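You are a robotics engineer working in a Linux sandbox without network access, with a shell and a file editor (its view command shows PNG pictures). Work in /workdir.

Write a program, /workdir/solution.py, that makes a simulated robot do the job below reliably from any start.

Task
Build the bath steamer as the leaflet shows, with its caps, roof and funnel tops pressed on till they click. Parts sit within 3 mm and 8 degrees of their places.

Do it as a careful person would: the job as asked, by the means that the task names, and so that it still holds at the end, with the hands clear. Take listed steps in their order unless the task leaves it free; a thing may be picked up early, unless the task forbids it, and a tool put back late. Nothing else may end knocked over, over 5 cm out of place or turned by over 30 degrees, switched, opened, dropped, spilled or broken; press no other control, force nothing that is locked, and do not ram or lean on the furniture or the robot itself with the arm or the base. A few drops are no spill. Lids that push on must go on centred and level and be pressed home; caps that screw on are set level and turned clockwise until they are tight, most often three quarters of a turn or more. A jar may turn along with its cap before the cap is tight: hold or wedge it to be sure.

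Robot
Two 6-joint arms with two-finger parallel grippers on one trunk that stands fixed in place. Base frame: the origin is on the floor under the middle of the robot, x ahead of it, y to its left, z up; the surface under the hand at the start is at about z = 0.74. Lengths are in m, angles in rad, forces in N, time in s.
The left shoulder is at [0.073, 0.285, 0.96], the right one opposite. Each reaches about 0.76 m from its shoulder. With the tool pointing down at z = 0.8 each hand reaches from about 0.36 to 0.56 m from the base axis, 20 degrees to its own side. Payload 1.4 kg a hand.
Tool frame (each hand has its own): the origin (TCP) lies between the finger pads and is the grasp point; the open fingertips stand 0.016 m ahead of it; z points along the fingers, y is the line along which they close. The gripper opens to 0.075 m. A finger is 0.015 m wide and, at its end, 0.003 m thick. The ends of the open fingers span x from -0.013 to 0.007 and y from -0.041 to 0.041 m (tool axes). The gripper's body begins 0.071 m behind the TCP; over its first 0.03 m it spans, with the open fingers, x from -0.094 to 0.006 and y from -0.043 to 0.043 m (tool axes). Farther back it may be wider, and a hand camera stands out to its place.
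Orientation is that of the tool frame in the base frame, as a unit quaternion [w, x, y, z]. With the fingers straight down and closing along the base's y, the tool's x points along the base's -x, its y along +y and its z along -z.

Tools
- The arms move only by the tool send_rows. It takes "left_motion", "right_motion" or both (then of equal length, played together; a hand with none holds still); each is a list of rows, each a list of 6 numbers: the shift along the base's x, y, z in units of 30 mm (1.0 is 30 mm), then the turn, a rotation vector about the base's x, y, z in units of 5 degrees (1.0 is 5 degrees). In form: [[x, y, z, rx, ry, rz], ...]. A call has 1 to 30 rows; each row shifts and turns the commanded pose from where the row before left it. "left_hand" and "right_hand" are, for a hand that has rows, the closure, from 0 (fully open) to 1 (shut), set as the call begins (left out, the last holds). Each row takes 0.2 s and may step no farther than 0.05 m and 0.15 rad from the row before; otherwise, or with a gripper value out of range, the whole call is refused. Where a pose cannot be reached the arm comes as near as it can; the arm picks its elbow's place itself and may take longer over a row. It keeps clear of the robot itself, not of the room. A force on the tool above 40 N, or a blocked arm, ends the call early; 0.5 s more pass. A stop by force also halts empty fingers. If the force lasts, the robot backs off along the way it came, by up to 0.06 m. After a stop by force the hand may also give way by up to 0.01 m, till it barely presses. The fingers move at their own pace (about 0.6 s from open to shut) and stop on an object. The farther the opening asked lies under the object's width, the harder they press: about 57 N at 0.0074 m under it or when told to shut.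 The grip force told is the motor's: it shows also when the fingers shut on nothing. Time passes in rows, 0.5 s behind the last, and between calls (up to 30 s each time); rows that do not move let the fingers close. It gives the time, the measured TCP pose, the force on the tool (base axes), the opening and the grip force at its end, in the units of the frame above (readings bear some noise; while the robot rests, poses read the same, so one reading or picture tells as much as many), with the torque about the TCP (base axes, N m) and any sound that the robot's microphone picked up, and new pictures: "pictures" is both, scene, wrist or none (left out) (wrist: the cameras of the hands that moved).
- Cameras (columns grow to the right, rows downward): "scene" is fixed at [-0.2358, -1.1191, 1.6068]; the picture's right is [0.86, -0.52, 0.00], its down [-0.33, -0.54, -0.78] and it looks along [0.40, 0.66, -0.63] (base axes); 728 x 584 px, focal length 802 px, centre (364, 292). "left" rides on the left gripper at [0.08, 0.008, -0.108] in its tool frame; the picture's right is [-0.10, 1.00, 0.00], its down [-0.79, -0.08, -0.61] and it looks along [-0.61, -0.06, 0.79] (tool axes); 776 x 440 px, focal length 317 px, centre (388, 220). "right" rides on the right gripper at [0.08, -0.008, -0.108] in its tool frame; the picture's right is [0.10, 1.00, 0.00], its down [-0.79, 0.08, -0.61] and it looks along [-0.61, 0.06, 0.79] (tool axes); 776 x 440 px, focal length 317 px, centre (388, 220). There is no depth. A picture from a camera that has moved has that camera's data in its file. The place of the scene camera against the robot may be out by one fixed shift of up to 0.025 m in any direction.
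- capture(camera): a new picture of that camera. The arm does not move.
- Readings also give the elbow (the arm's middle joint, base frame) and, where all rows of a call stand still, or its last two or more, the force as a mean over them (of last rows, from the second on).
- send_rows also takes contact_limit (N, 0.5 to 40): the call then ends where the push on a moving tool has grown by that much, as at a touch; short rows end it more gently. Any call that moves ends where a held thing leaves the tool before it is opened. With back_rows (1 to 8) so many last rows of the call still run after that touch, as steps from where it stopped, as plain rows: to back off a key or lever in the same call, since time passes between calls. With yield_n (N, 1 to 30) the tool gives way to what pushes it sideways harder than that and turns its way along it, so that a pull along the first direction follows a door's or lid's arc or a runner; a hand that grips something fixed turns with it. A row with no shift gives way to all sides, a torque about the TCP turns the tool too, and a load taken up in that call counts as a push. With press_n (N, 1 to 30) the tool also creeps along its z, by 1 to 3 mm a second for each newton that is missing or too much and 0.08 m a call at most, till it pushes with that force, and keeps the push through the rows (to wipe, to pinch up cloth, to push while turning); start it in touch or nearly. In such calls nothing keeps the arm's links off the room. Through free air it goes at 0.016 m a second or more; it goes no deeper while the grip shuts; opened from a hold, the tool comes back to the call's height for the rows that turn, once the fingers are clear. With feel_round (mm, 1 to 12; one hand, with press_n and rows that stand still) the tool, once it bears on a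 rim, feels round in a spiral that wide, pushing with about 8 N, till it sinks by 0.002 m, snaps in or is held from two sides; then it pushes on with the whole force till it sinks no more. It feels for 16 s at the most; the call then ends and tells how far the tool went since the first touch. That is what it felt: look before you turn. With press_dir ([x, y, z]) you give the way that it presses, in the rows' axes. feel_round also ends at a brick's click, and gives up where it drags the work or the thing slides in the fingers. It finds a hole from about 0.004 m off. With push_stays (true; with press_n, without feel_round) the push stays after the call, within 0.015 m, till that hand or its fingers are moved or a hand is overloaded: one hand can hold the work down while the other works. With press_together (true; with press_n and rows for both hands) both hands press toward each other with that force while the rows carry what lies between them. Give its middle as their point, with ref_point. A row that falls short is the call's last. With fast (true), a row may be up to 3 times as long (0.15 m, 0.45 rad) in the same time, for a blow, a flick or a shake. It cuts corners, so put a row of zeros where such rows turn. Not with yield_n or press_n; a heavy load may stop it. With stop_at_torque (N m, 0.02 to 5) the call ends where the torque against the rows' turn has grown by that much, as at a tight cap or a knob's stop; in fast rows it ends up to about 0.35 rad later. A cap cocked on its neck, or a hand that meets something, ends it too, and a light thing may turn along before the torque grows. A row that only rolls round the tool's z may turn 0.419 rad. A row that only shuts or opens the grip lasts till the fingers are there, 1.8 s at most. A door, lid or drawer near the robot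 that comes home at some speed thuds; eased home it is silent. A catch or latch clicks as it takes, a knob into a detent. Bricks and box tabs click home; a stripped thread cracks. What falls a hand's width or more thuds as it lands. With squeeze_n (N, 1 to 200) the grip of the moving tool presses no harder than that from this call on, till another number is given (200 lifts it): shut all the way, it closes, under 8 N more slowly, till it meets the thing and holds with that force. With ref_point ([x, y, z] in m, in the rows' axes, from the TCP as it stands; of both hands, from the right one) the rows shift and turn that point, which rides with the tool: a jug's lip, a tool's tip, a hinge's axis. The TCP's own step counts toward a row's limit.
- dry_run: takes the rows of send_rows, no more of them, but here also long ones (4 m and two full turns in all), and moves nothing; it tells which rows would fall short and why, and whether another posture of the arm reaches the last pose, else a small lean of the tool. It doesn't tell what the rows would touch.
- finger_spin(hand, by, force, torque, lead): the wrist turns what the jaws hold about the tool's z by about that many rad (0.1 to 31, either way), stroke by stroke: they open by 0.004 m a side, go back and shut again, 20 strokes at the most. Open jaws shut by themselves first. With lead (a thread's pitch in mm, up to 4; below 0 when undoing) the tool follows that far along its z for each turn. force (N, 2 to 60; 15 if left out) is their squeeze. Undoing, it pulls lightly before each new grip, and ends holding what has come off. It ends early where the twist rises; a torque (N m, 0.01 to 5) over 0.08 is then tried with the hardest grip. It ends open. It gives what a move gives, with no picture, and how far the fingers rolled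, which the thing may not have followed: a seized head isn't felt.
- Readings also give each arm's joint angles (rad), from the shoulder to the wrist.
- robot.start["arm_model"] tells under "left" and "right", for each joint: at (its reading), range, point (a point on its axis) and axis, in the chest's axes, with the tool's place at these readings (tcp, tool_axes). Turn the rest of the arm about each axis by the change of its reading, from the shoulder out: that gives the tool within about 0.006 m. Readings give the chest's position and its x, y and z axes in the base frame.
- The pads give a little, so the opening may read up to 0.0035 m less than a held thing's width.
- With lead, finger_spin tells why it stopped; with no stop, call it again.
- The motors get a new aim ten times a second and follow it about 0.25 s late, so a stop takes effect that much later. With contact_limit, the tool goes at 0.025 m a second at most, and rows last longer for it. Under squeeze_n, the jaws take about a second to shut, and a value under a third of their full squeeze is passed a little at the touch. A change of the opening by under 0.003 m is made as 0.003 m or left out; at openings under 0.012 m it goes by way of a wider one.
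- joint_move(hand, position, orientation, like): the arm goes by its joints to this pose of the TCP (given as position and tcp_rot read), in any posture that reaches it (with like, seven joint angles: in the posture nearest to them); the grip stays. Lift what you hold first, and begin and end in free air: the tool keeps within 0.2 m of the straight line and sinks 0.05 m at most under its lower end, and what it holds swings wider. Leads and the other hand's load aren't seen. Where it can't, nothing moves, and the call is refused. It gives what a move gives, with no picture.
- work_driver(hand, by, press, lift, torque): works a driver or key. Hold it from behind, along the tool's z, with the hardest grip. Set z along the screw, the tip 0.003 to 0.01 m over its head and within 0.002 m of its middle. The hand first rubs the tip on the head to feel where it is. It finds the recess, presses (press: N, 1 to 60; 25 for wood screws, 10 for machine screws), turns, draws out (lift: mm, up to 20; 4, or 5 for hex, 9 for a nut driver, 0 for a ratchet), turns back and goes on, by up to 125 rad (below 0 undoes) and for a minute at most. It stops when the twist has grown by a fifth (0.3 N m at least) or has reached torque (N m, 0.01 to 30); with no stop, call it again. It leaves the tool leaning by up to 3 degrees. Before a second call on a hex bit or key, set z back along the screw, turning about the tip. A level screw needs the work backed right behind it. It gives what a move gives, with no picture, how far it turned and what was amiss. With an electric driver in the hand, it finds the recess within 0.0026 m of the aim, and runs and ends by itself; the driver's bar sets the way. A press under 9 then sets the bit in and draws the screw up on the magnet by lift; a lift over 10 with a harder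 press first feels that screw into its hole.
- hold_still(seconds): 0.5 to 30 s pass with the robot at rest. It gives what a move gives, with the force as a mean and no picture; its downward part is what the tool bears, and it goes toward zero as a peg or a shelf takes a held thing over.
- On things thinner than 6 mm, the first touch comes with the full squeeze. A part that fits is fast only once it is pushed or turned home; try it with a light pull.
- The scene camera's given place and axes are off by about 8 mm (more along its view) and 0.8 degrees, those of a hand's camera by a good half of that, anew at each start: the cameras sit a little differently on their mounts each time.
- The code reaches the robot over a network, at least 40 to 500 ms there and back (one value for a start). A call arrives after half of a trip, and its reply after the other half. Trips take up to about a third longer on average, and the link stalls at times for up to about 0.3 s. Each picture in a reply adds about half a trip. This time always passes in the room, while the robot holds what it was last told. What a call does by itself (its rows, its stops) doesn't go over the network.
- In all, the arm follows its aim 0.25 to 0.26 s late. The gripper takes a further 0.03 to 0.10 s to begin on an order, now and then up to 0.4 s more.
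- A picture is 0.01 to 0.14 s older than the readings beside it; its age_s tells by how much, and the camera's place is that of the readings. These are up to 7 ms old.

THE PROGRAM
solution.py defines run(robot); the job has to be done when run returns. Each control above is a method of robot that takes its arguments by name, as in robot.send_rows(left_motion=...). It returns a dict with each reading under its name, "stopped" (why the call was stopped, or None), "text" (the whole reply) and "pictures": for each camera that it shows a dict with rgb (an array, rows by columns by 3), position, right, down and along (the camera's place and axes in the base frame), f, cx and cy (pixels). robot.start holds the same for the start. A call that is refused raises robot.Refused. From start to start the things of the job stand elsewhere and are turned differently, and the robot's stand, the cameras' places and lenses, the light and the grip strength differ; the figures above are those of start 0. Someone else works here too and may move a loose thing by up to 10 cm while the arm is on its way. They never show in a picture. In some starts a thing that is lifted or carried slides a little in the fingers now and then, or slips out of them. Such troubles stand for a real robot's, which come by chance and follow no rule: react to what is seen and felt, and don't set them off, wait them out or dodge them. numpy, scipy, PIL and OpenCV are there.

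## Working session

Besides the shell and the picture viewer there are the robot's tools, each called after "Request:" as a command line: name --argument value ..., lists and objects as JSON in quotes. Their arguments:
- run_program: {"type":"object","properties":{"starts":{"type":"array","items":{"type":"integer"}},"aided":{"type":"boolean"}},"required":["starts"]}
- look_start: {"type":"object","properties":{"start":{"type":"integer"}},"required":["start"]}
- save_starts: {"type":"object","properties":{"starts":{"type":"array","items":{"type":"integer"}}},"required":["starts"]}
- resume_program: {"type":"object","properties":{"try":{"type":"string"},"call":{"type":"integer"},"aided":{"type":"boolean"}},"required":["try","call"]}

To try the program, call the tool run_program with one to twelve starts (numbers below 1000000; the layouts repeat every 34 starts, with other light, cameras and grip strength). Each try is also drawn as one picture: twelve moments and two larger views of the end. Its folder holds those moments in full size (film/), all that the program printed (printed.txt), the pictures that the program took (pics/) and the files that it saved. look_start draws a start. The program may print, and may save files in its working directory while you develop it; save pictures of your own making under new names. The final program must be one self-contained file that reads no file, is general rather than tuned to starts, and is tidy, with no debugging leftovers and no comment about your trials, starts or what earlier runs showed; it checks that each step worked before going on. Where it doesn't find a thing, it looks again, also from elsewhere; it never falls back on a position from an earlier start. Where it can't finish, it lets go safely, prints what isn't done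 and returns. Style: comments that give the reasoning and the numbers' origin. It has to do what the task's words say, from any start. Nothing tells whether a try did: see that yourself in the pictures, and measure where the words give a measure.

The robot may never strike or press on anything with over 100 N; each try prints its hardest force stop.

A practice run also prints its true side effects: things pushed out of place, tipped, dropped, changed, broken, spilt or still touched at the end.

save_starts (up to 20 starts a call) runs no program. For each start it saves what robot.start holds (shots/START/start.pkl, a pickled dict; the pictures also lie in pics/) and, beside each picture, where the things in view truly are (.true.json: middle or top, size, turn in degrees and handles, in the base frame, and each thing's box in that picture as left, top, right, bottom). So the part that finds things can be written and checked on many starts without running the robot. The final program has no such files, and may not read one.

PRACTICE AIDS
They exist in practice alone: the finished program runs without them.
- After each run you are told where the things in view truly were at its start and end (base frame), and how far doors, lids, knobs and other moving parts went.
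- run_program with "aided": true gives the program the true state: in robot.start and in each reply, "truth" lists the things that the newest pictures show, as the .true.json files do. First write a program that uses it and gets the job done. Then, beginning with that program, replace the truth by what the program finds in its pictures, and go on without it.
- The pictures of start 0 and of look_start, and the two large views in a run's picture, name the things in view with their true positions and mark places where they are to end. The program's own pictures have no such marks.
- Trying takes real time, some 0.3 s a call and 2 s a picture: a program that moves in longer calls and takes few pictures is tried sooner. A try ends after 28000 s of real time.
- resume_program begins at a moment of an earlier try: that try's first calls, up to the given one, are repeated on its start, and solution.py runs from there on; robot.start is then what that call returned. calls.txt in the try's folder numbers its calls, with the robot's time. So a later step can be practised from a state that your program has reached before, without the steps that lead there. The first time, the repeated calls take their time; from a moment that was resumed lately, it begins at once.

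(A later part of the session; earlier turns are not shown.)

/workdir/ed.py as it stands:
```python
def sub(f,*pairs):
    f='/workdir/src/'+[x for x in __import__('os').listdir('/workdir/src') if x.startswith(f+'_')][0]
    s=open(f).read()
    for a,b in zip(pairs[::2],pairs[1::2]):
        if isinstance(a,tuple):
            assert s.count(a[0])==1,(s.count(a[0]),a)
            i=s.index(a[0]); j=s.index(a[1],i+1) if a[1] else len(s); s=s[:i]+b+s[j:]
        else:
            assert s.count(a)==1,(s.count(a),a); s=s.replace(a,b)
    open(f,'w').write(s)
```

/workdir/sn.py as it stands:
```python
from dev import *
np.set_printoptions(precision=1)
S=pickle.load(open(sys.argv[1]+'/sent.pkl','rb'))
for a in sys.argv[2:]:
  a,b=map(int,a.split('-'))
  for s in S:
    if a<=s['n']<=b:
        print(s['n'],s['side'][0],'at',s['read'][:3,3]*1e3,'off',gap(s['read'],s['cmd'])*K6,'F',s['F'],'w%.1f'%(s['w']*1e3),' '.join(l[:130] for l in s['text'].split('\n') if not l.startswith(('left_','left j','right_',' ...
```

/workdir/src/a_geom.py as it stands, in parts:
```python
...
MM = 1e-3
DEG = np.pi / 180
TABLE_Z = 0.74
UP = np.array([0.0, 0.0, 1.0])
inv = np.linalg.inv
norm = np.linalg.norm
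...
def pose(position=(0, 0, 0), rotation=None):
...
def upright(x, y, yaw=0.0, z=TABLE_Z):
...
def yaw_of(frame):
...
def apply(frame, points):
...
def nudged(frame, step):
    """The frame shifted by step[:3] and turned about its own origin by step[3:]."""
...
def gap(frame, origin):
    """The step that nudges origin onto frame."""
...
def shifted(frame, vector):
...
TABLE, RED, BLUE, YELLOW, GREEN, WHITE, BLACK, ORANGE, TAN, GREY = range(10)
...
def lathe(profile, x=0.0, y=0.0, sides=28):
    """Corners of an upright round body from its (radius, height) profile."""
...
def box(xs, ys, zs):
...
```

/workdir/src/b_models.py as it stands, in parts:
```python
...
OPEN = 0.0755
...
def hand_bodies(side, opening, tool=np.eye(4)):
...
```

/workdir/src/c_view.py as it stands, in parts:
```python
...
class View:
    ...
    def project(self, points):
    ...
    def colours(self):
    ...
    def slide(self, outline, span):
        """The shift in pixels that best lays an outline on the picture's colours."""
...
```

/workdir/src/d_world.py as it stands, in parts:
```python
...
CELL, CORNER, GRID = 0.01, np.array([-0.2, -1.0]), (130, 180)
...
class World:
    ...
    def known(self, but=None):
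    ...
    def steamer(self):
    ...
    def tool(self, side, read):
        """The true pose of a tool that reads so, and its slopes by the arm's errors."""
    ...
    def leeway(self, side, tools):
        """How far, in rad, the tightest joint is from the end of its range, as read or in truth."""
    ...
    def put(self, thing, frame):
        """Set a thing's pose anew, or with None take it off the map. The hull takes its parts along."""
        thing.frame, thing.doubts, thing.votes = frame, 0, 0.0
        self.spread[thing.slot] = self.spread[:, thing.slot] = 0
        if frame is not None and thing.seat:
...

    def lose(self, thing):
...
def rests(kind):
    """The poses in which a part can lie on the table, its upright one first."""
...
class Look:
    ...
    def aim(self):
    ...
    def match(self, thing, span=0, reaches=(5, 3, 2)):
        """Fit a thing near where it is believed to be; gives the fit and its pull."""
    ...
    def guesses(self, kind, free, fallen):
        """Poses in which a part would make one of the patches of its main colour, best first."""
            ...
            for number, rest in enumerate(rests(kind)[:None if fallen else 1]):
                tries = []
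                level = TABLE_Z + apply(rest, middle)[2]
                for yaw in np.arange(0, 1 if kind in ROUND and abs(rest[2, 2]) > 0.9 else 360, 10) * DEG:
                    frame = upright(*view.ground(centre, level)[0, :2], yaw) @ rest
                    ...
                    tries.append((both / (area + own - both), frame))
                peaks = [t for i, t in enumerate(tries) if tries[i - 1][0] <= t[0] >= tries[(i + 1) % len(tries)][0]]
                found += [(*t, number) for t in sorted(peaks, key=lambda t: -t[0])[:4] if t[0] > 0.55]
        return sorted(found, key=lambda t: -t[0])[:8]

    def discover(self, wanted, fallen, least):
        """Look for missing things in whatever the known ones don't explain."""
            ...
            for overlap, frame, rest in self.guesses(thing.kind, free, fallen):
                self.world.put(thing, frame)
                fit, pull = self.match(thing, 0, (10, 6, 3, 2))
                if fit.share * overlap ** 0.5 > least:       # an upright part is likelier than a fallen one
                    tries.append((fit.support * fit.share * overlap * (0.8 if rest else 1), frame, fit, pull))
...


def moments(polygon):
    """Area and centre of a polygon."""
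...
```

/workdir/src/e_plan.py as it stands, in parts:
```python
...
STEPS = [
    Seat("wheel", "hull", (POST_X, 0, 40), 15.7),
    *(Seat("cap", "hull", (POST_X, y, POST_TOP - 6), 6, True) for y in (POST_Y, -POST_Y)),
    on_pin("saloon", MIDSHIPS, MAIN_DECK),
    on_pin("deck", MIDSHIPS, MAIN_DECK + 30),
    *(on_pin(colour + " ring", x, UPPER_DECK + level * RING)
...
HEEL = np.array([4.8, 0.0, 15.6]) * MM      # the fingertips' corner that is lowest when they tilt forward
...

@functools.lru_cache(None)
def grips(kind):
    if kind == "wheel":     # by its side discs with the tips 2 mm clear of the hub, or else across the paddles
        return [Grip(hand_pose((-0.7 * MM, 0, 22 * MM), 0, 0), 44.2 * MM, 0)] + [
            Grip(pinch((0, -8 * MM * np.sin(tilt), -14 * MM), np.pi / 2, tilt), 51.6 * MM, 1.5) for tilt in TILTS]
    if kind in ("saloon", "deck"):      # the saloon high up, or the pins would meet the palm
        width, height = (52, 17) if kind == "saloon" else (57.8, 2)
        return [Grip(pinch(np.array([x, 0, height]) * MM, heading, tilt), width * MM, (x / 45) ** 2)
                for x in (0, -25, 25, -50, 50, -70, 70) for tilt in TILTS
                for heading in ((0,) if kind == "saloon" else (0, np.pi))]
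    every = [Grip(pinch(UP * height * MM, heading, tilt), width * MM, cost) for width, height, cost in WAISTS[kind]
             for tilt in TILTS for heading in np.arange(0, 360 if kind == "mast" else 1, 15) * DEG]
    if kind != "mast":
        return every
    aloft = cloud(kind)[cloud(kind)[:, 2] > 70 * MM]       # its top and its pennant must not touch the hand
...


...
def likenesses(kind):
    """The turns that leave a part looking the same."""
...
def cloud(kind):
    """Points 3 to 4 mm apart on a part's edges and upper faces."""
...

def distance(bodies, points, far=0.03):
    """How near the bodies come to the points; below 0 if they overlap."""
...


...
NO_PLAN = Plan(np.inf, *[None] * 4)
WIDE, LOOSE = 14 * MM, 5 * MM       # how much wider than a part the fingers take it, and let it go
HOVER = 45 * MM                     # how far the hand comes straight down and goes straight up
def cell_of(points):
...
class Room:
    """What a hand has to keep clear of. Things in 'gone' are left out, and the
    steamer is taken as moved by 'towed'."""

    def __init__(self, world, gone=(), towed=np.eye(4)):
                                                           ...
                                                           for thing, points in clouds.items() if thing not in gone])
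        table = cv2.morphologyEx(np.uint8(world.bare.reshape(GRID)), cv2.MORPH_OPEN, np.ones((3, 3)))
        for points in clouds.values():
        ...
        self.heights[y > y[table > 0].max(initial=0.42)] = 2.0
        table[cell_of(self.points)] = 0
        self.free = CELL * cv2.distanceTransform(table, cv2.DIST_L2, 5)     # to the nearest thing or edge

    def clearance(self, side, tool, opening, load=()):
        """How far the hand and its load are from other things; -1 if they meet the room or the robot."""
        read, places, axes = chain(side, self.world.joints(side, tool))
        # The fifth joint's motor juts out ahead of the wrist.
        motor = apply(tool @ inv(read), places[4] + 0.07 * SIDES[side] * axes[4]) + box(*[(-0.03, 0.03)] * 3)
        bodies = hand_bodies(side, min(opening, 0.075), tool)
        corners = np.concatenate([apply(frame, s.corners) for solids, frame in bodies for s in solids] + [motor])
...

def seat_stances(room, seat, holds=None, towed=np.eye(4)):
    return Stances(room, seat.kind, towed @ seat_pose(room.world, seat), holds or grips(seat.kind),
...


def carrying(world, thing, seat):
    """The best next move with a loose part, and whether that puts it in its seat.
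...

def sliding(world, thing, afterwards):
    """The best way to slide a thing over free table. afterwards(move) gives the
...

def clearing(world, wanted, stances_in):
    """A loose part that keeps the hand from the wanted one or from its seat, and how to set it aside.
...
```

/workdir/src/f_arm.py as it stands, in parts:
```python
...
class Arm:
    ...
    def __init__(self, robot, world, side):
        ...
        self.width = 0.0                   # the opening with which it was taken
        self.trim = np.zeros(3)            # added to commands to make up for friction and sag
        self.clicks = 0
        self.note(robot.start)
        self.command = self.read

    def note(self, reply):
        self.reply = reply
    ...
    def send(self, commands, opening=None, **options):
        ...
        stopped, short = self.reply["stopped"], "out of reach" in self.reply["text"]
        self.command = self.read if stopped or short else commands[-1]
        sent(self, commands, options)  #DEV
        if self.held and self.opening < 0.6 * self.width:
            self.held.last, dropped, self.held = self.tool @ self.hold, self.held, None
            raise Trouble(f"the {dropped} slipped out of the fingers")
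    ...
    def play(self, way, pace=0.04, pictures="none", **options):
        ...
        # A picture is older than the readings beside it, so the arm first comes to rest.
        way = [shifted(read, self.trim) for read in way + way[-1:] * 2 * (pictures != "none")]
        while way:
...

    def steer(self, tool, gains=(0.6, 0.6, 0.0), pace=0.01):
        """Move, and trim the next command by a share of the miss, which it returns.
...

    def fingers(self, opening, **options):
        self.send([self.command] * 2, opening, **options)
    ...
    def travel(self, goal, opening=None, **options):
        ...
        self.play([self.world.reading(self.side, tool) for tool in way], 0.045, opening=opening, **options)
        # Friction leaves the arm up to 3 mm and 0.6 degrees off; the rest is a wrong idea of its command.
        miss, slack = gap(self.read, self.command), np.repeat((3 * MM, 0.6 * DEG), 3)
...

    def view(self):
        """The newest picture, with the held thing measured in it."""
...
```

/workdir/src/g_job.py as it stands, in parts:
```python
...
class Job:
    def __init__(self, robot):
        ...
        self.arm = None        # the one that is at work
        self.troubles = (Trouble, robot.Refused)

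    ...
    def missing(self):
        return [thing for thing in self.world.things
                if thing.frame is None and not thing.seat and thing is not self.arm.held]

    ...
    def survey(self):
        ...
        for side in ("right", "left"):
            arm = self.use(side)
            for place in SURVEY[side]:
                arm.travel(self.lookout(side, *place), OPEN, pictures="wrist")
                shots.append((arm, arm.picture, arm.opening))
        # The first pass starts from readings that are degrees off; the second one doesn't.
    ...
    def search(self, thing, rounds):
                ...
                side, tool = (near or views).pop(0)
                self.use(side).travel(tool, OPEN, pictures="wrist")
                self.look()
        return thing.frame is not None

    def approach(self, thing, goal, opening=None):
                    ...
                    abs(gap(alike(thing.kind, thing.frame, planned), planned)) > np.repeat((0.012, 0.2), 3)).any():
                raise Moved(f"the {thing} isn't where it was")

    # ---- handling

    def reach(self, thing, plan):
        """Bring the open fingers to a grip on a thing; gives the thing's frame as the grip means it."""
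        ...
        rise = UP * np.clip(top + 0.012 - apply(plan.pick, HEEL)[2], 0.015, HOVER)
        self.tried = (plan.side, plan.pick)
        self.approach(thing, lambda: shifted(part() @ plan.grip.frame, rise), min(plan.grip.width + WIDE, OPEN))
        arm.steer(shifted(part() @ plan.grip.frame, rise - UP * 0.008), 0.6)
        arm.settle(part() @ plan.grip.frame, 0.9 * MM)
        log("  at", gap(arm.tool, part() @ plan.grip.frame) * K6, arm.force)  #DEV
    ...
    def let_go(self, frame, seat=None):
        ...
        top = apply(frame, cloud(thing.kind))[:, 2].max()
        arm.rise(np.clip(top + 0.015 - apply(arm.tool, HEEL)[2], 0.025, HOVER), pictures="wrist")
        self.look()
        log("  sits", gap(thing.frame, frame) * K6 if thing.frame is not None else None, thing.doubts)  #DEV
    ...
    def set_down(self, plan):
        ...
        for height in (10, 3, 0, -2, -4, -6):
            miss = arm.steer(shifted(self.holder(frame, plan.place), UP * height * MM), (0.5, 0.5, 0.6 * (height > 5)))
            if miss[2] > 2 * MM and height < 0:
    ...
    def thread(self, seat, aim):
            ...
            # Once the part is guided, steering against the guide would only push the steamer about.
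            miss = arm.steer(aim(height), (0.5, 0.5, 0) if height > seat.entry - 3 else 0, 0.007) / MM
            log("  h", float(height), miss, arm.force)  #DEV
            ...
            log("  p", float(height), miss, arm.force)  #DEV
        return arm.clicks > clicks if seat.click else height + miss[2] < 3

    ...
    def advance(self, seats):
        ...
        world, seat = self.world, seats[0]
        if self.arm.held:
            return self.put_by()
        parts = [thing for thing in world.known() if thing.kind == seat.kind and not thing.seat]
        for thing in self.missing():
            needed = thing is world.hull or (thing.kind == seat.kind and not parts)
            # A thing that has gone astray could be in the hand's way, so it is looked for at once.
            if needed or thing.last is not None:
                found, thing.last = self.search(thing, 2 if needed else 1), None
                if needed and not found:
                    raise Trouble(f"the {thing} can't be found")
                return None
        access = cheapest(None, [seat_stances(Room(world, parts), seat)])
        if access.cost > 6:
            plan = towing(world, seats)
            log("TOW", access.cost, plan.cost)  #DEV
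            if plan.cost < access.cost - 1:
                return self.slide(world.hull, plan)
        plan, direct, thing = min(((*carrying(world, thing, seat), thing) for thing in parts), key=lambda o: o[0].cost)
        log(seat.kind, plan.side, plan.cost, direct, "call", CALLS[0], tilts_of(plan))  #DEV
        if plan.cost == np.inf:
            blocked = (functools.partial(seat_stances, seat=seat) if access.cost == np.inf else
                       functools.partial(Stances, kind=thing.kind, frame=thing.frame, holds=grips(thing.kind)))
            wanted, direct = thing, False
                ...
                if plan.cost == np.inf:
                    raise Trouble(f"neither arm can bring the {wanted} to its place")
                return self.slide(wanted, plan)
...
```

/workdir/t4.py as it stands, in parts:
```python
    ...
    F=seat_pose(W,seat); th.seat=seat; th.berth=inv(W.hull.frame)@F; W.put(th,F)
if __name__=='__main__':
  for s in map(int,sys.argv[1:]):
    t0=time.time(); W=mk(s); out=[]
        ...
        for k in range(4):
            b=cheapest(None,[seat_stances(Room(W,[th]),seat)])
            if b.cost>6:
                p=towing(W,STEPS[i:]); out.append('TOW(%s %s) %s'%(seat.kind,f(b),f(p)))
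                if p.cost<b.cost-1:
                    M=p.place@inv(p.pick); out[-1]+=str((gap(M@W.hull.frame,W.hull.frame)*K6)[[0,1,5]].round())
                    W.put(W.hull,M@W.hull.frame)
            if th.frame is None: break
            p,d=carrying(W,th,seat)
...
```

View /tmp/m.jpg

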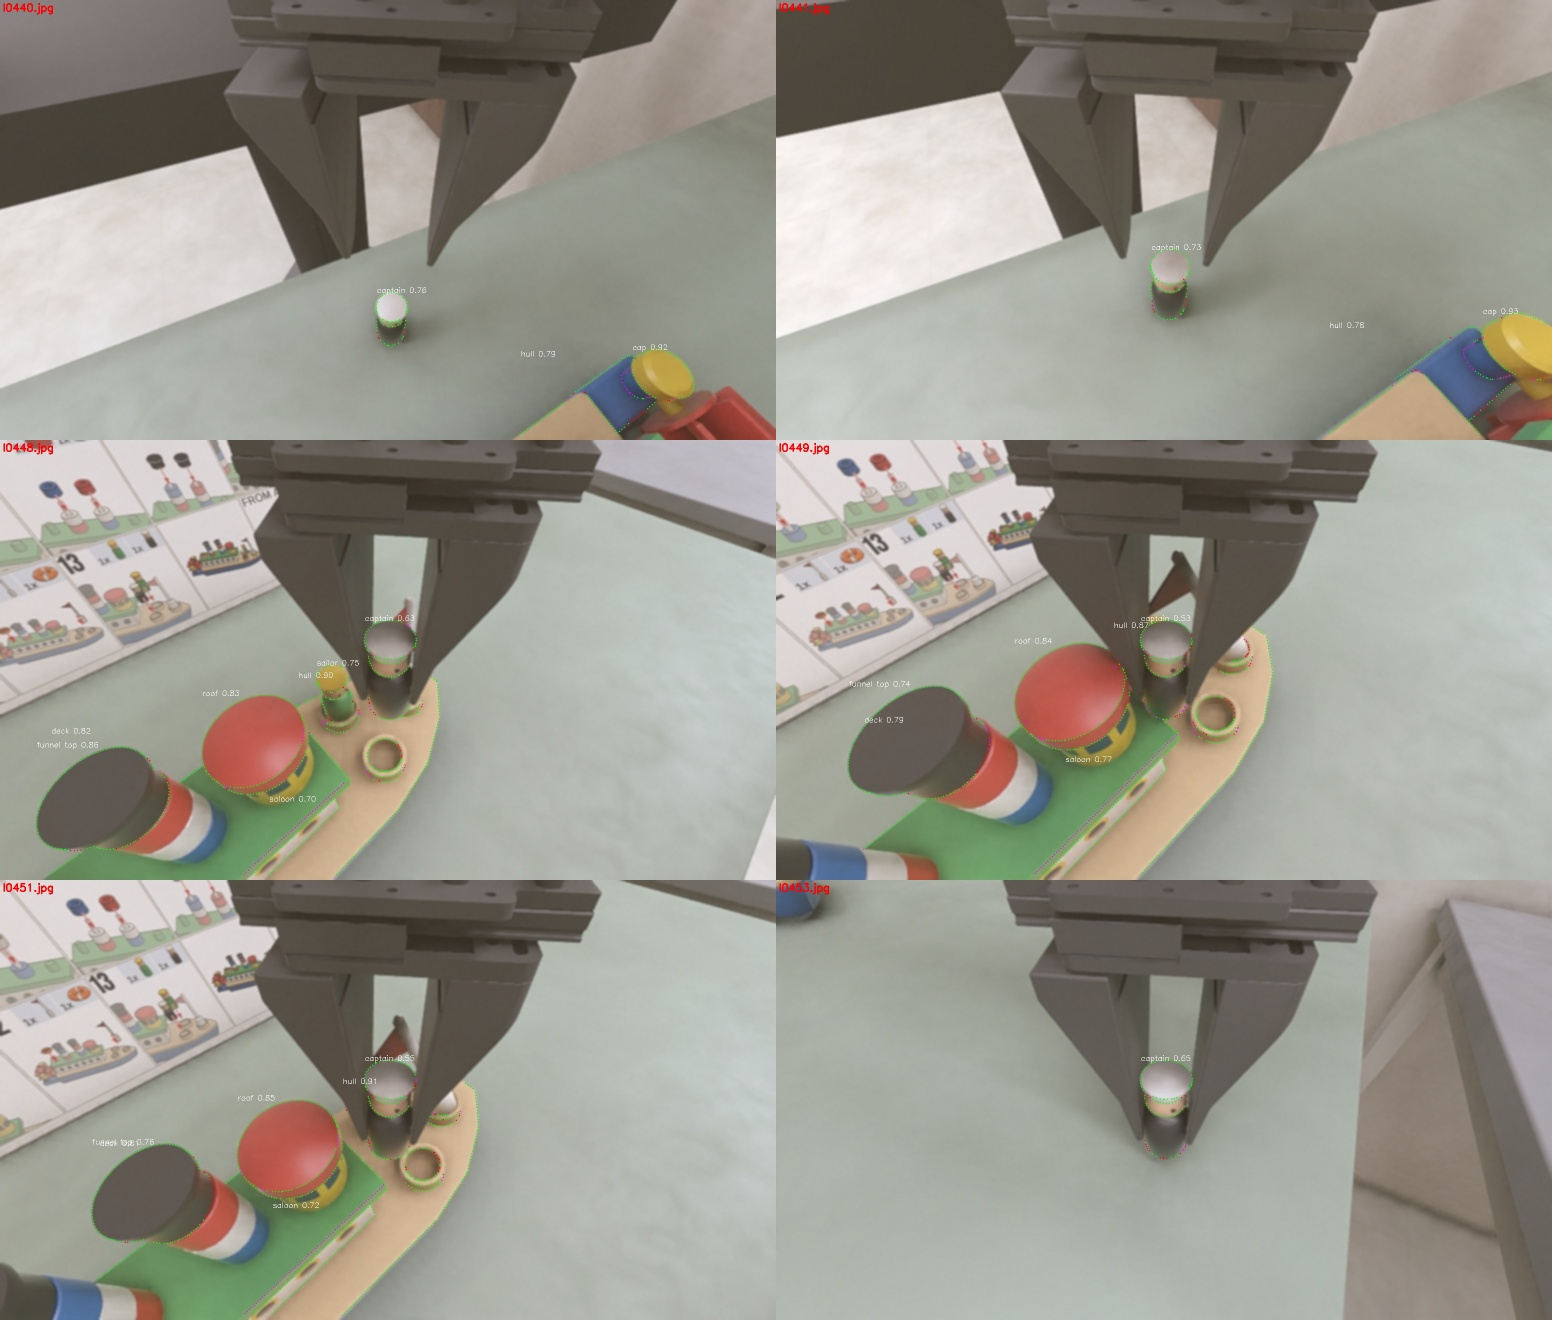

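```bash
cd /workdir && grep -n -A75 "call 291" runs/019_start7/log.txt | cut -c1-120 | grep -v "deck votes"; python3 sn.py runs/019_start7 300-304 316-320
```

```text
233:funnel top right 6.02 True call 291 [54, 54]
234-  at [ 0.   0.4  0.2  0.1  0.2 -0.2] [-1.5  0.8  0.3]
235-  width 27.60 28.80 [-2.8  0.2  0.3]
236-  hold 0.63 [-3.5 -0.1 -0.8 -0.   0.2  0. ]
237-  hold 0.61 [ 0.1 -0.  -0.2  0.   0.   0. ]
238-  h 10.80 [ 0.3 -0.8  0.8] [-1.1 -0.5  0.6]
239-  h 8.30 [ 0.9 -0.5  1.2] [-0.9 -0.1  0.6]
240-  h 5.80 [0.2 0.2 1.6] [-0.6  0.   0.8]
241-  h 2.80 [-0.1  0.5  1.9] [0.  0.4 1.3]
242-  h 0.00 [0.3 1.1 2. ] [-0.2 -0.8  2.8]
243-  p -2.00 [-0.   2.4  3.6] [-2.6 -1.9  4.9]
244-  p -4.00 [-0.1  2.4  5.5] [-1.9 -2.1  5.2]
245-  p -6.00 [0.5 2.8 7. ] [-2.2 -1.6  6.6]
246-  p -8.00 [1.7 3.2 8.7] [-3.5 -2.   6.7]
247-  p -10.00 [ 1.9  3.2 10.5] [-2.1 -1.4  8.3]
248-  p -12.00 [ 1.9  3.1 12.2] [-1.7 -1.1  8.2]
249-  p -14.00 [ 1.9  3.4 13.8] [-2.6 -2.  11. ]
250-  p -16.00 [ 2.   3.3 15.7] [-3.7 -1.6 10.5]
251-  p -18.00 [ 2.2  3.4 17.4] [-4.1 -3.5 13.3]
252-  p -20.00 [ 2.7  3.2 19. ] [-3.2 -2.1 12.6]
253-  p -22.00 [ 3.1  3.5 20.5] [-4.2 -2.  13.7]
254-  p -24.00 [ 3.   3.9 22.3] [-4.3 -1.7 15.2]
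255-  JAM 318
256-  hold 0.65 [-0.1 -0.  -0.2 -0.   0.1  0. ]
257-shifted hull [-4.8 -6.5 -0.1  0.   0.1 -1.5]
258-  h 10.80 [ 0.9 -0.3  0.6] [ 0.9 -0.7  0.8]
259-  h 8.30 [ 0.2 -0.1  1.3] [0.1 0.  0.1]
260-  h 5.80 [ 1.8 -0.3  3.5] [ 0.2 -0.7  3. ]
261-  h 2.80 [3.7 1.1 6. ] [-1.4 -1.2  4.4]
262-  h 0.00 [5.1 2.7 8.6] [-1.9 -1.2  6.5]
263-  p -2.00 [ 5.7  3.3 10.4] [-0.7 -2.   6.8]
264-  p -4.00 [ 6.2  3.4 11.8] [-1.3 -2.9  9.6]
265-  p -6.00 [ 6.2  3.3 13.9] [-0.2 -2.2  8.6]
266-  p -8.00 [ 6.2  3.3 15.7] [-1.2 -1.7 10.6]
267-  p -10.00 [ 6.   3.6 17.8] [-0.3 -2.2 10. ]
268-  p -12.00 [ 5.9  3.4 19.7] [ 0.8 -0.5 10.2]
269-  p -14.00 [ 5.5  3.5 21.9] [ 1.  -0.6 10.3]
270-  p -16.00 [ 5.7  2.9 23.5] [ 0.9 -0.5 11.4]
271-  JAM 337
272-  hold 0.61 [-0.1  0.  -0.2  0.   0.1  0. ]
273-shifted hull [-5.9 -2.5 -0.1  0.1  0.  -0.4]
274-  h 10.80 [ 0.7 -0.1  0.7] [-0.2  0.4  1.6]
275-  h 8.30 [ 0.9 -0.3  1. ] [ 0.9 -0.3  0.3]
276-  h 5.80 [1.  0.6 1.1] [-0.4 -1.7  2.6]
277-  h 2.80 [0.2 0.9 1.3] [-0.7 -0.2  0.2]
278-  h 0.00 [0.7 0.6 1.7] [ 0.  -0.4  3.1]
279-  p -2.00 [0.8 0.9 3.4] [-2.1 -1.5  3.5]
280-  p -4.00 [1.3 1.8 5.1] [-4.3 -1.3  6.2]
281-  p -6.00 [1.7 2.1 6.8] [-2.2 -2.1  7.8]
282-  p -8.00 [2.8 2.4 8.4] [-1.9 -1.9  8.9]
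283-  p -10.00 [ 3.   2.4 10.1] [-1.9 -1.4  8.5]
284-  p -12.00 [ 3.1  2.4 12. ] [-1.6 -3.2  8.9]
285-  p -14.00 [ 3.6  3.1 13.4] [-2.5 -3.7 10.5]
286-  p -16.00 [ 3.6  2.9 15.4] [-0.9 -1.5 10. ]
287-  p -18.00 [ 3.5  2.6 17.1] [-1.3 -0.6 10.3]
288-  p -20.00 [ 3.4  3.  18.3] [-3.3 -2.4 13.6]
289-  p -22.00 [ 3.4  3.  20.1] [-3.4 -2.9 14. ]
290-  ! 361 {'heard': 'snap'}
291-  p -24.00 [ 3.2  3.  21.5] [-3.2 -3.7 15.4]
292-shifted hull [-5.2 -2.2 -0.1 -0.  -0.  -1.4]
293-  sits [-5.3 -3.5  0.3  0.1 -0.1 -0.6] 0
294-wheelhouse right 0.11 True call 364 [0, 0]
295-  at [ 0.9  0.4  0.3 -0.2  0.2 -0.2] [-0.3  0.3  1. ]
296-  width 34.80 36.00 [-0.5  0.   3.4]
297-  hold 0.91 [-0.1 -0.1 -0.2 -0.1 -0.1  0. ]
298-  look 373 lifebuoy:0.55
299-  hold 0.90 [ 0.1 -0.  -0.1 -0.  -0.   0. ]
300-  h 11.90 [-0.3  0.  -0.6] [ 2.4 -0.1 -0.4]
301-  h 9.40 [0.7 0.7 0.7] [-0.5  0.4 -0.1]
302-  h 6.90 [-0.   0.2  0.3] [-1.9  0.   0. ]
303-  h 3.90 [0.6 0.2 0.3] [-0.4  0.4  1.2]
304-  h -3.00 [-0.2 -0.3  3.1] [1.1 0.1 6.7]
305-  sits [-0.1  0.3  0.1  0.1  0.  -0.7] 0
306-roof right 0.46 True call 384 [8, 8]
307-  at [-0.5  0.1 -0.3  0.1 -0.1  0. ] [-1.   0.  -0.6]
308-  width 40.40 41.80 [1.1 0.9 1.8]
300 r at [ 479.7 -160.4  900.3] off [-0.7  0.1  0.6 -0.1  0.3 -0.4] F [-0.9 -0.9  1.1] w27.6 
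301 r at [ 480.  -160.7  898.9] off [-0.9 -0.2 -0.5 -0.   0.5 -0.5] F [-0.8  0.4  0.9] w27.6 
302 r at [ 480.7 -161.2  898. ] off [-0.5 -0.8  0.6 -0.   0.4 -0.5] F [-1.1 -0.5  0.6] w27.6 
303 r at [ 481.3 -160.9  895.9] off [ 0.3 -0.9  1.  -0.   0.2 -0.4] F [-0.9 -0.1  0.6] w27.6 
304 r at [ 480.5 -160.2  893.9] off [-0.1 -0.5  1.5  0.1  0.1 -0.4] F [-0.6  0.   0.8] w27.6 
316 r at [ 482.2 -158.6  884.8] off [ 5.2  9.1 18.1  3.9 -2.6  1.9] F [-3.2 -2.1 12.6] w27.6 
317 r at [ 482.6 -158.5  884.3] off [ 6.4 10.2 19.6  4.3 -3.   2.3] F [-4.2 -2.  13.7] w27.6 
318 r at [ 482.3 -158.1  884. ] off [ 7.1 11.6 21.3  4.4 -3.4  2.4] F [-4.3 -1.7 15.2] w27.6 
319 r at [ 474.  -169.6  902.8] off [-0.4  1.5 -1.6  0.5  0.1 -0.1] F [-0.5  0.1 -0.6] w27.6 
320 r at [ 468.4 -178.5  898.1] off [-0.6  0.4 -2.1  0.1  0.3 -0.3] F [ 2.  -0.3  0.8] w27.6 
```

```bash
cd /workdir && cat t5.py | head -40; python3 - <<'EOF'
import re,glob,numpy as np
# height of the part when the press phase begins, and force / miss at the click
for f in sorted(glob.glob('runs/01[39]_start*/log.txt')):
    kind=None; out=[]
    L=open(f).read().split('\n')
    for i,l in enumerate(L):
        m=re.match(r'(\w[\w ]+) (left|right) [\d.]+ True call \d+ \[(-?\d+), (-?\d+)',l)
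        if m: kind=m[1][:4]+m[4]
        if l.startswith('  h 0.00'):
            v=[float(x) for x in re.findall(r'-?\d+\.\d*',l)]; h0=v[3]
        if 'snap' in l:
            v=[float(x) for x in re.findall(r'-?\d+\.\d*',L[i+1])]
            if len(v)>6: out.append('%s:%.1f/%.0f/%.0fN'%(kind,h0,v[3],v[6]))
    print(f[5:15],' '.join(out))
EOF
```

```text
from dev import *
np.set_printoptions(precision=2)
W=World()
class R: start=pickle.load(open('shots/0/start.pkl','rb')); Refused=KeyError
job=Job(R)
for s in SIDES:
    print(s,'park',joints_for(s,PARKED[s]))
    for p in SURVEY[s]: print(p,joints_for(s,polar(s,*p)),joints_for(s,job.lookout(s,*p)))
013_start0 cap8:0.7/4/7N cap15:0.7/4/10N funn8:1.7/6/15N funn8:1.4/4/17N roof8:1.6/7/20N
013_start1 cap8:0.6/6/11N
013_start2 cap15:0.6/4/14N cap8:1.3/4/11N funn8:1.7/6/14N funn8:2.2/6/15N roof8:1.9/7/16N
013_start3 cap22:0.5/7/11N cap28:2.5/8/10N funn15:1.7/9/16N funn22:1.4/8/15N roof28:1.8/8/14N
019_start0 cap8:1.2/7/10N cap15:0.8/4/12N funn8:1.2/7/17N funn8:1.2/4/14N roof8:1.2/6/18N
019_start1 cap8:2.5/6/10N cap15:0.5/4/12N funn15:1.6/7/17N funn8:1.7/7/14N roof8:1.8/6/14N
019_start4 cap8:1.9/7/11N cap15:3.5/6/11N funn15:0.9/8/15N funn22:1.6/9/19N roof8:4.9/7/12N
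019_start6 cap15:-0.1/7/13N cap15:0.8/5/13N funn22:1.6/10/17N funn40:1.7/11/12N roof22:0.9/8/14N
019_start7 cap28:1.2/7/10N cap40:0.5/8/9N funn15:1.6/10/14N funn54:1.7/22/15N roof8:1.4/6/17N
019_start8 
```

```bash
cd /workdir && cp -r src src_bak2 && cat > /tmp/e1.py <<'EOF'
import sys; sys.path.insert(0,'/workdir')
from ed import sub
sub('e',
('    if kind != "mast":\n        return every','@functools.lru_cache(None)\ndef likenesses'),
'''    return [grip for grip in every if way_out(kind, grip.frame, grip.width) is not None]


def way_out(kind, tool, width):
    """The step along the slot that opened fingers need, while they rise from a grip, to get past
    the mast's pennant; None if no step will do. All is in the part's frame."""
    if kind != "mast":
        return np.zeros(3)
    aloft = cloud(kind)[cloud(kind)[:, 2] > 70 * MM]
    heights = np.arange(0, 0.09, 6 * MM)[:, None, None]
    for step in np.outer((0, -0.025, 0.025), np.cross(tool[:3, 1], UP)):
        swept = (aloft - UP * heights - step * np.minimum(heights / HOVER, 1)).reshape(-1, 3)
        if all(distance(hand_bodies(side, opening, tool), points) > min(opening / 2 - 3.5 * MM, 4 * MM)
               for side in SIDES for opening, points in ((width, aloft), (width + LOOSE, swept), (width + WIDE, swept))):
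            return step
    return None


''',
'def distance(bodies',
'''@functools.lru_cache(None)
def hindrance(kind):
    """The points of a part that a hand must miss. It comes from above, so it can't get
    under the pennant; and the mast, which is easily pushed awry, gets 3 mm more."""
    if kind != "mast":
        return cloud(kind)
    return np.r_[cloud(kind), box(range(-36, 7, 3), (-3, 3), range(10, 101, 5)) * MM,
                 lathe([(6.2, z) for z in range(30, 101, 5)], sides=8) * MM]


def distance(bodies''',
('''    """What a hand has to keep clear of.''','        table = cv2.morphologyEx(np.uint8(world.bare'),
'''    """What a hand has to keep clear of; things in 'gone' are left out."""

    def __init__(self, world, gone=()):
        self.world = world
        clouds = {thing: apply(thing.frame, hindrance(thing.kind)) for thing in world.known()}
        self.points = np.concatenate([np.zeros((0, 3))] + [clouds[thing] for thing in clouds if thing not in gone])
''',
'''        table[cell_of(self.points)] = 0
''','''        table[cell_of(self.points)] = 0
        for thing in world.things:      # one that has gone astray may be anywhere within 10 cm
            if thing.frame is None and thing.last is not None:
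                points, away = apply(thing.last, cloud(thing.kind)), np.ones(GRID, np.uint8)
                away[cell_of(points)] = 0
                near = CELL * cv2.distanceTransform(away, cv2.DIST_L2, 5) < 0.11
                self.heights[near] = self.heights[near].clip(TABLE_Z + np.ptp(points[:, 2]) + 0.04)
                table[near] = 0
''',
('def seat_stances(','def carrying('),
'''def seat_stances(room, seat):
    return Stances(room, seat.kind, seat_pose(room.world, seat), grips(seat.kind), LOOSE, (seat.entry + 12) * MM)


def berth_of(seat):
    """A seat's pose in the hull's frame."""
    below = [berth_of(other) for other in STEPS if other.kind == seat.parent]
    return (below[0] if below else np.eye(4)) @ pose(np.array(seat.at) * MM)


@functools.lru_cache(None)
def openings(seat):
    """Tool poses in the hull's frame that fill a seat and keep 5 mm from all that is built by then."""
    built = np.concatenate([cloud("hull")] + [apply(berth_of(other), hindrance(other.kind))
                                              for other in STEPS[:STEPS.index(seat)]])
    built = built[built[:, 2] > berth_of(seat)[2, 3] + 10 * MM]
    tools = [berth_of(seat) @ turn @ grip.frame for grip in grips(seat.kind) if not grip.cost
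             for turn in likenesses(seat.kind)]
    opening = grips(seat.kind)[0].width + LOOSE
    return np.array([tool for tool in tools if tool[2, 2] < -0.4 and tool[2, 0] < 0.1
                     and distance(hand_bodies("right", opening, tool), built) > 5 * MM])


def hardship(room, hull, seat):
    """How hard a seat will be to reach with the hull in this pose."""
    return min(room.strains(side, hull @ openings(seat), max((seat.entry + 12) * MM, HOVER)).min(initial=12)
               for side in SIDES)


''',
('def sliding(','def clearing('),
'''def sliding(world, thing, trouble):
    """The best way to slide a thing over free table so as to lessen trouble(room, its pose)."""
    group = world.steamer() if thing is world.hull else [thing]
    room, holds, start = Room(world, group), handles(world, thing), thing.frame
    first, moves = Stances(Room(world), "hull", start, holds), []
    for x, y, turn in box(np.arange(-0.15, 0.04, 0.03), np.arange(-0.09, 0.1, 0.03), np.arange(-28, 29, 14) * DEG):
        step = np.array([x, y, 0, 0, 0, turn])
        spare = [min(room.spare(part.kind, nudged(start, step * share) @ inv(start) @ part.frame)
                     for part in group if part.kind in (thing.kind, "wheel")) for share in np.linspace(0, 1, 9)]
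        if min(spare) >= np.clip(spare[0], CELL, 2 * CELL):
            effort = 8 * np.hypot(x, y) + abs(turn) + 50 * max(0.04 - spare[-1], 0)
            moves.append((trouble(room, nudged(start, step)) + effort, nudged(start, step)))
    best = NO_PLAN
    for cost, end in sorted(moves, key=lambda move: move[0]):
        if cost < best.cost:
            plan = cheapest(first, [Stances(room, "hull", end, holds)])
            best = min(best, plan._replace(cost=cost + 0.3 * plan.cost), key=lambda plan: plan.cost)
    return best


def towing(world, seats):
    """How to slide the steamer nearer, if one of the next seats is hard to reach and that helps."""
    def trouble(room, hull):
        return sum(max(hardship(room, hull, seat) - 1.5, 0) for seat in seats if "ring" not in seat.kind)

    room, hull = Room(world), world.hull.frame
    if max(hardship(room, hull, seat) for seat in seats[:4]) < 4:
        return NO_PLAN
    plan = sliding(world, world.hull, trouble)
    log("TOW", seats[0].kind, float(trouble(room, hull)), float(plan.cost), tilts_of(plan))  #DEV
    return plan if plan.cost < trouble(room, hull) - 1 else NO_PLAN


def fetching(world, thing):
    """How to drag a part that no grip reaches to where one does."""
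    return sliding(world, thing, lambda room, frame: Stances(room, thing.kind, frame, grips(thing.kind)).least.min())


''')
sub('f',
'''        self.trim = np.zeros(3)            # added to commands to make up for friction and sag
''','''        self.trim = np.zeros(6)            # added to the aim to make up for friction and give
''',
'''        self.command = self.read

    def note''','''        self.aim = self.command = self.read

    def note''',
'''        self.command = self.read if stopped or short else commands[-1]
''','''        self.command = self.read if stopped or short else commands[-1]
        self.trim *= not (stopped or short)
        self.aim = nudged(self.command, -self.trim)
''',
'way = [shifted(read, self.trim) for','way = [nudged(read, self.trim) for',
('    def steer(','    def fingers('),
'''    def steer(self, tool, level=0.6, height=0.0, turn=0.0, pace=0.01):
        """Move, and trim the next command by the given shares of the miss. What counts,
        and is returned, is by how much the held thing or else the fingertips miss."""
        self.move(tool, pace)
        point = pose(self.hold[:3, 3] if self.held else HEEL)
        miss, most = gap(self.tool @ point, tool @ point), np.repeat((20 * MM, 9 * DEG), 3)
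        self.trim = (self.trim - miss * (level, level, height, turn, turn, turn)).clip(-most, most)
        return miss[:3]

    def settle(self, tool, within, tries=6):
        """Steer to a pose until the miss is within bounds; three times as much is a failure."""
        for _ in range(tries):
            miss = abs(self.steer(tool, height=0.6)) / within
            if miss.max() < 1 or abs(self.trim[:3]).max() > 12 * MM:
                break
        if miss.max() > 3:
            raise Trouble(f"the {self.side} hand doesn't get to its aim")

''',
('        # Friction leaves the arm up to','    def view('),
'''        # Friction leaves the arm up to 3 mm and 0.6 degrees off. More means that
        # something is in the way or, without a push, that the robot has cut a command short.
        miss, slack = gap(self.read, self.command), np.repeat((3 * MM, 0.6 * DEG), 3)
        if norm(miss / slack) > 3: log("  ! off", CALLS[0], miss * K6, self.force)  #DEV
        if norm(miss[:3]) > 8 * MM and norm(self.force) > 10:
            raise Trouble(f"the {self.side} hand has met something")
        self.aim = self.command = nudged(self.command, miss - miss.clip(-slack, slack))

    def rise(self, height, aside=0.0, **options):
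        """Go up from where the hand is, which also ends any push downward."""
        start = self.world.tool(self.side, self.aim)[0]
        start[2, 3] = self.tool[2, 3]
        start = shifted(start, aside)
        self.move(self.raised(start, height) if self.world.leeway(self.side, shifted(start, UP * height)) < -0.03
                  else shifted(start, UP * height), 0.012, **options)

''')
sub('d',
'''        thing.frame, thing.doubts, thing.votes = frame, 0, 0.0
''','''        thing.frame, thing.doubts, thing.votes = frame, 0, 0.0
''',
'''    def discover(self''','''    def guesses_near(self, thing, free):
        """Poses near its last one in which a long thing, seen from above, covers most of its
        colour and least of the table's. This also finds one that is half hidden."""
        solids = [solid for solid in thing.solids if solid.colour == thing.solids[0].colour]
        cell = max(solid.radius for solid in solids) / 25
        steps = np.arange(-0.12 - 40 * cell, 0.12 + 40 * cell, cell)
        found = []
        for number, rest in enumerate(rests(thing.kind)):
            level = TABLE_Z + apply(rest, solids[0].centre)[2]
            spots = box(*(thing.last[i, 3] + steps for i in (0, 1)), [level]).reshape(len(steps), -1, 3)
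            own, table = (cv2.remap(self.view.colours[..., colour] * free, self.view.project(spots).astype(np.float32),
                                    None, cv2.INTER_LINEAR) for colour in (solids[0].colour, TABLE))
            tries = []
            for yaw in np.arange(0, 360, 5) * DEG:
                frame = upright(0, 0, yaw) @ rest
                frame[:2, 3] -= apply(frame, solids[0].centre + solids[1].centre * (thing.kind == "mast") / 2)[:2]
                plan = np.zeros((91, 91), np.float32)
                for solid in solids:
                    corners = apply(frame, solid.corners)[:, 1::-1] / cell + 45
                    cv2.fillConvexPoly(plan, cv2.convexHull(corners.round().astype(np.int32)), 1)
                rim = cv2.dilate(plan, np.ones((9, 9))) - plan
                right, bare, spilt = (cv2.filter2D(*pair, borderType=cv2.BORDER_CONSTANT) / plan.sum()
                                      for pair in ((own, -1, plan), (table, -1, plan), (own, -1, rim)))
                at = np.unravel_index((right - bare - spilt).argmax(), own.shape)
                tries.append((right[at] / (right + bare + spilt + 0.1)[at], shifted(frame, spots[at] * (1, 1, 0))))
            found += [(*t, number) for t in peaks(tries)[:2]]
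        return found

    def discover(self''',
'''                peaks = [t for i, t in enumerate(tries) if tries[i - 1][0] <= t[0] >= tries[(i + 1) % len(tries)][0]]
                found += [(*t, number) for t in sorted(peaks, key=lambda t: -t[0])[:4] if t[0] > 0.55]
''','''                found += [(*t, number) for t in peaks(tries)[:4]]
''',
'''            tries = []
            for overlap, frame, rest in self.guesses(thing.kind, free, fallen):
''','''            tries, guesses = [], self.guesses(thing.kind, free, fallen)
            if thing.last is not None and thing.kind in ("hull", "deck", "saloon", "mast"):
                guesses += self.guesses_near(thing, free)
            for overlap, frame, rest in guesses:
''',
'''                self.world.put(thing, frame)
                log("found"''','''                self.world.put(thing, frame)
                thing.last = None
                log("found"''',
'''def moments(polygon):''','''def peaks(tries):
    """Of (overlap, pose) pairs round a full turn, those that overlap well and better than their neighbours."""
    return sorted((t for i, t in enumerate(tries) if max(tries[i - 1][0], tries[(i + 1) % len(tries)][0], 0.55) <= t[0]),
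                  key=lambda t: -t[0])


def moments(polygon):''')
sub('g',
'''        self.troubles =''','''        self.tried = None      # the arm and the pose that it is making for
        self.troubles =''',
'''                if thing.frame is None and not thing.seat and thing is not self.arm.held]''',
'''                if thing.frame is None and not thing.seat and all(thing is not arm.held for arm in self.arms.values())]''',
'''                self.use(side).travel(tool, OPEN, pictures="wrist")
                self.look()
''','''                arm = self.use(side)
                arm.travel(tool, None if arm.held else OPEN, pictures="wrist")
                self.look()
''',
'''                raise Moved(f"the {thing} isn't where it was")
''','''                raise Moved(f"the {thing} isn't where it was")
            if self.world.hull.frame is None:
                raise Moved("the hull isn't where it was")
''',
('        self.tried = (plan.side, plan.pick)\n','        arm.settle(part()'),
'''        rise += part()[:3, :3] @ self.sidestep(thing, part(), plan.pick, plan.grip.width)
        self.tried = (plan.side, plan.pick)
        self.approach(thing, lambda: shifted(part() @ plan.grip.frame, rise), min(plan.grip.width + WIDE, OPEN))
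        arm.steer(shifted(part() @ plan.grip.frame, rise * (1 - 0.008 / rise[2])), height=0.6)
''',
'''        arm.rise(np.clip(top + 0.015 - apply(arm.tool, HEEL)[2], 0.025, HOVER), pictures="wrist")
''','''        step = frame[:3, :3] @ self.sidestep(thing, frame, arm.tool, arm.width)
        if top - apply(arm.tool, HEEL)[2] > HOVER:
            arm.rise(HOVER, step)
        arm.rise(max(top + 0.015 - apply(arm.tool, HEEL)[2], 0.025), pictures="wrist")
''',
'''    def reach(self''','''    @staticmethod
    def sidestep(thing, frame, tool, width):
        step = way_out(thing.kind, inv(frame) @ tool, width) if frame[2, 2] > 0.9 else None
        return np.zeros(3) if step is None else step

    def reach(self''',
'UP * height * MM), (0.5, 0.5, 0.6 * (height > 5)))','UP * height * MM), 0.5, 0.6 * (height > 5))',
('            miss = arm.steer(aim(height), (0.5, 0.5, 0) if','        return arm.clicks > clicks if'),
'''            miss = arm.steer(aim(height), 0.5 * (height > seat.entry - 3), pace=0.007) / MM
            log("  h", float(height), miss, arm.force)  #DEV
            if miss[2] > (8 if seat.click else 4.5):
                break
        # A push fit takes 10 to 20 N. The arm bends under that, the more so the more the hand
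        # is tilted, and is steered to keep the part in its place and level.
        trim = arm.trim
        while seat.click and arm.clicks == clicks and arm.force[2] < 30 and miss[2] < (34 if height + miss[2] < 4 else 12):
            height -= 2
            miss = arm.steer(aim(height), 0.5, turn=0.6, pace=0.005) / MM
            log("  p", float(height), miss, arm.force, gap(arm.tool, aim(height))[3:] / DEG)  #DEV
        arm.trim = trim
''',
('        if self.arm.held:\n            return self.put_by()\n        parts','        plan, direct, thing = min('),
'''        parts = [thing for thing in world.known() if thing.kind == seat.kind and not thing.seat]
        for arm in self.arms.values():
            if arm.held and world.hull.frame is not None:
                self.use(arm.side)
                return self.put_by()
        for thing in self.missing():
            needed = thing is world.hull or (thing.kind == seat.kind and not parts)
            # A thing that has gone astray could be in the hand's way, so it is looked for at once.
            if needed or thing.last is not None:
                found = self.search(thing, 2 if needed else 1)
                if needed and not found:
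                    raise Trouble(f"the {thing} can't be found")
                thing.last = None
                return None
        plan = towing(world, seats)
        if plan.cost < np.inf:
            return self.slide(world.hull, plan)
''',
'''        if plan.cost == np.inf:
            blocked =''','''        if plan.cost == np.inf:
            access = cheapest(None, [seat_stances(Room(world, parts), seat)])
            blocked =''',
'''                    raise Trouble(f"neither arm''','''                    world.lose(wanted)      # so that it is looked at afresh, from near
                    raise Trouble(f"neither arm''',
)
EOF
python3 /tmp/e1.py && python3 - <<'EOF'
import re
s=open('/workdir/t4.py').read()
a=s.index("            b=cheapest(None,[seat_stances(Room(W,[th]),seat)])\n            if b.cost>6"); b=s.index("            if th.frame is None: break")
s=s[:a]+'''            p=towing(W,STEPS[i:])
            if p.cost<np.inf:
                M=p.place@inv(p.pick); out.append('TOW(%s) %s'%(seat.kind,f(p))+str((gap(M@W.hull.frame,W.hull.frame)*K6)[[0,1,5]].round()))
                W.put(W.hull,M@W.hull.frame)
'''+s[b:]
s=s.replace("if __name__=='__main__':","if __name__=='__main__':\n  QUIET[0]=True")
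open('/workdir/t4.py','w').write(s)
EOF
cat > /tmp/t.py <<'EOF'
import sys; sys.path.insert(0,'/workdir')
from t4 import *
t=time.time(); g=grips('mast'); print(len(g),time.time()-t)
for c in (0,1):
  for tl in (-26,0,15,34,50,63):
    print(c,tl,' '.join('%d%s'%(round(np.arctan2(-x.frame[0,1],x.frame[1,1])/DEG),'*' if norm(way_out('mast',x.frame,x.width)) else '') for x in g if x.cost==c and tiltof(x.frame)==tl))
for s in STEPS:
    t=time.time(); print(s.kind,len(openings(s)),'%.1f'%(time.time()-t),end='; ')
print()
for s in range(34):
    W=mk(s); r=Room(W); print(s,(W.hull.frame[:2,3]*1e3).round(),round(yaw_of(W.hull.frame)/DEG),' '.join('%.1f'%hardship(r,W.hull.frame,x) for x in STEPS if 'ring' not in x.kind))
EOF
python3 /tmp/t.py
```

```text
398 2.28398060798645
0 -26 0 15 30 45* 60* 75* 90* 105* 120* 180 -120* -105* -90* -75* -60* -45* -30 -15
0 0 
0 15 
0 34 0 165 180 -165
0 50 0 15 150 165 180 -165 -150 -135*
0 63 0 15 75* 90* 105* 120* 135* 150 165 180 -165 -150 -135* -120* -105* -90* -75*
1 -26 0 15 30 45* 60* 75* 90* 105* 180 -90* -75* -60* -45* -30* -15
1 0 0 15 180 -15
1 15 0 180
1 34 0 180 -165
1 50 0 150* 165 180 -165 -150
1 63 0 90* 105* 120* 135* 150* 165 180 -165 -150 -135* -120* -105* -90*
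wheel 0 0.0; cap 51 0.1; cap 51 0.1; saloon 7 0.0; deck 24 0.0; red ring 298 0.2; blue ring 327 0.2; white ring 372 0.1; white ring 366 0.1; blue ring 406 0.1; red ring 400 0.1; funnel top 432 0.1; funnel top 408 0.1; wheelhouse 127 0.3; roof 128 0.2; mast 59 0.1; lifebuoy 97 0.5; sailor 46 0.8; captain 46 0.8; Traceback (most recent call last):
  File "/tmp/t.py", line 11, in <module>
    W=mk(s); r=Room(W); print(s,(W.hull.frame[:2,3]*1e3).round(),round(yaw_of(W.hull.frame)/DEG),' '.join('%.1f'%hardship(r,W.hull.frame,x) for x in STEPS if 'ring' not in x.kind))
                                                                                                 ~~~~~~~~^^^^^^^^^^^^^^^^^^^^^^^^^^^^^^^^^^^^^^^^^^^^^^^^^^^^^^^^^^^^^^^^^^^^^^^^^^
  File "/tmp/t.py", line 11, in <genexpr>
    W=mk(s); r=Room(W); print(s,(W.hull.frame[:2,3]*1e3).round(),round(yaw_of(W.hull.frame)/DEG),' '.join('%.1f'%hardship(r,W.hull.frame,x) for x in STEPS if 'ring' not in x.kind))
                                                                                                                 ~~~~~~~~^^^^^^^^^^^^^^^^^^
  File "/workdir/src/e_plan.py", line 314, in hardship
    return min(room.strains(side, hull @ openings(seat), max((seat.entry + 12) * MM, HOVER)).min(initial=12)
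               for side in SIDES)
  File "/workdir/src/e_plan.py", line 314, in <genexpr>
    return min(room.strains(side, hull @ openings(seat), max((seat.entry + 12) * MM, HOVER)).min(initial=12)
                                  ~~~~~^~~~~~~~~~~~~~~~
ValueError: matmul: Input operand 1 has a mismatch in its core dimension 0, with gufunc signature (n?,k),(k,m?)->(n?,m?) (size 0 is different from 4)
```

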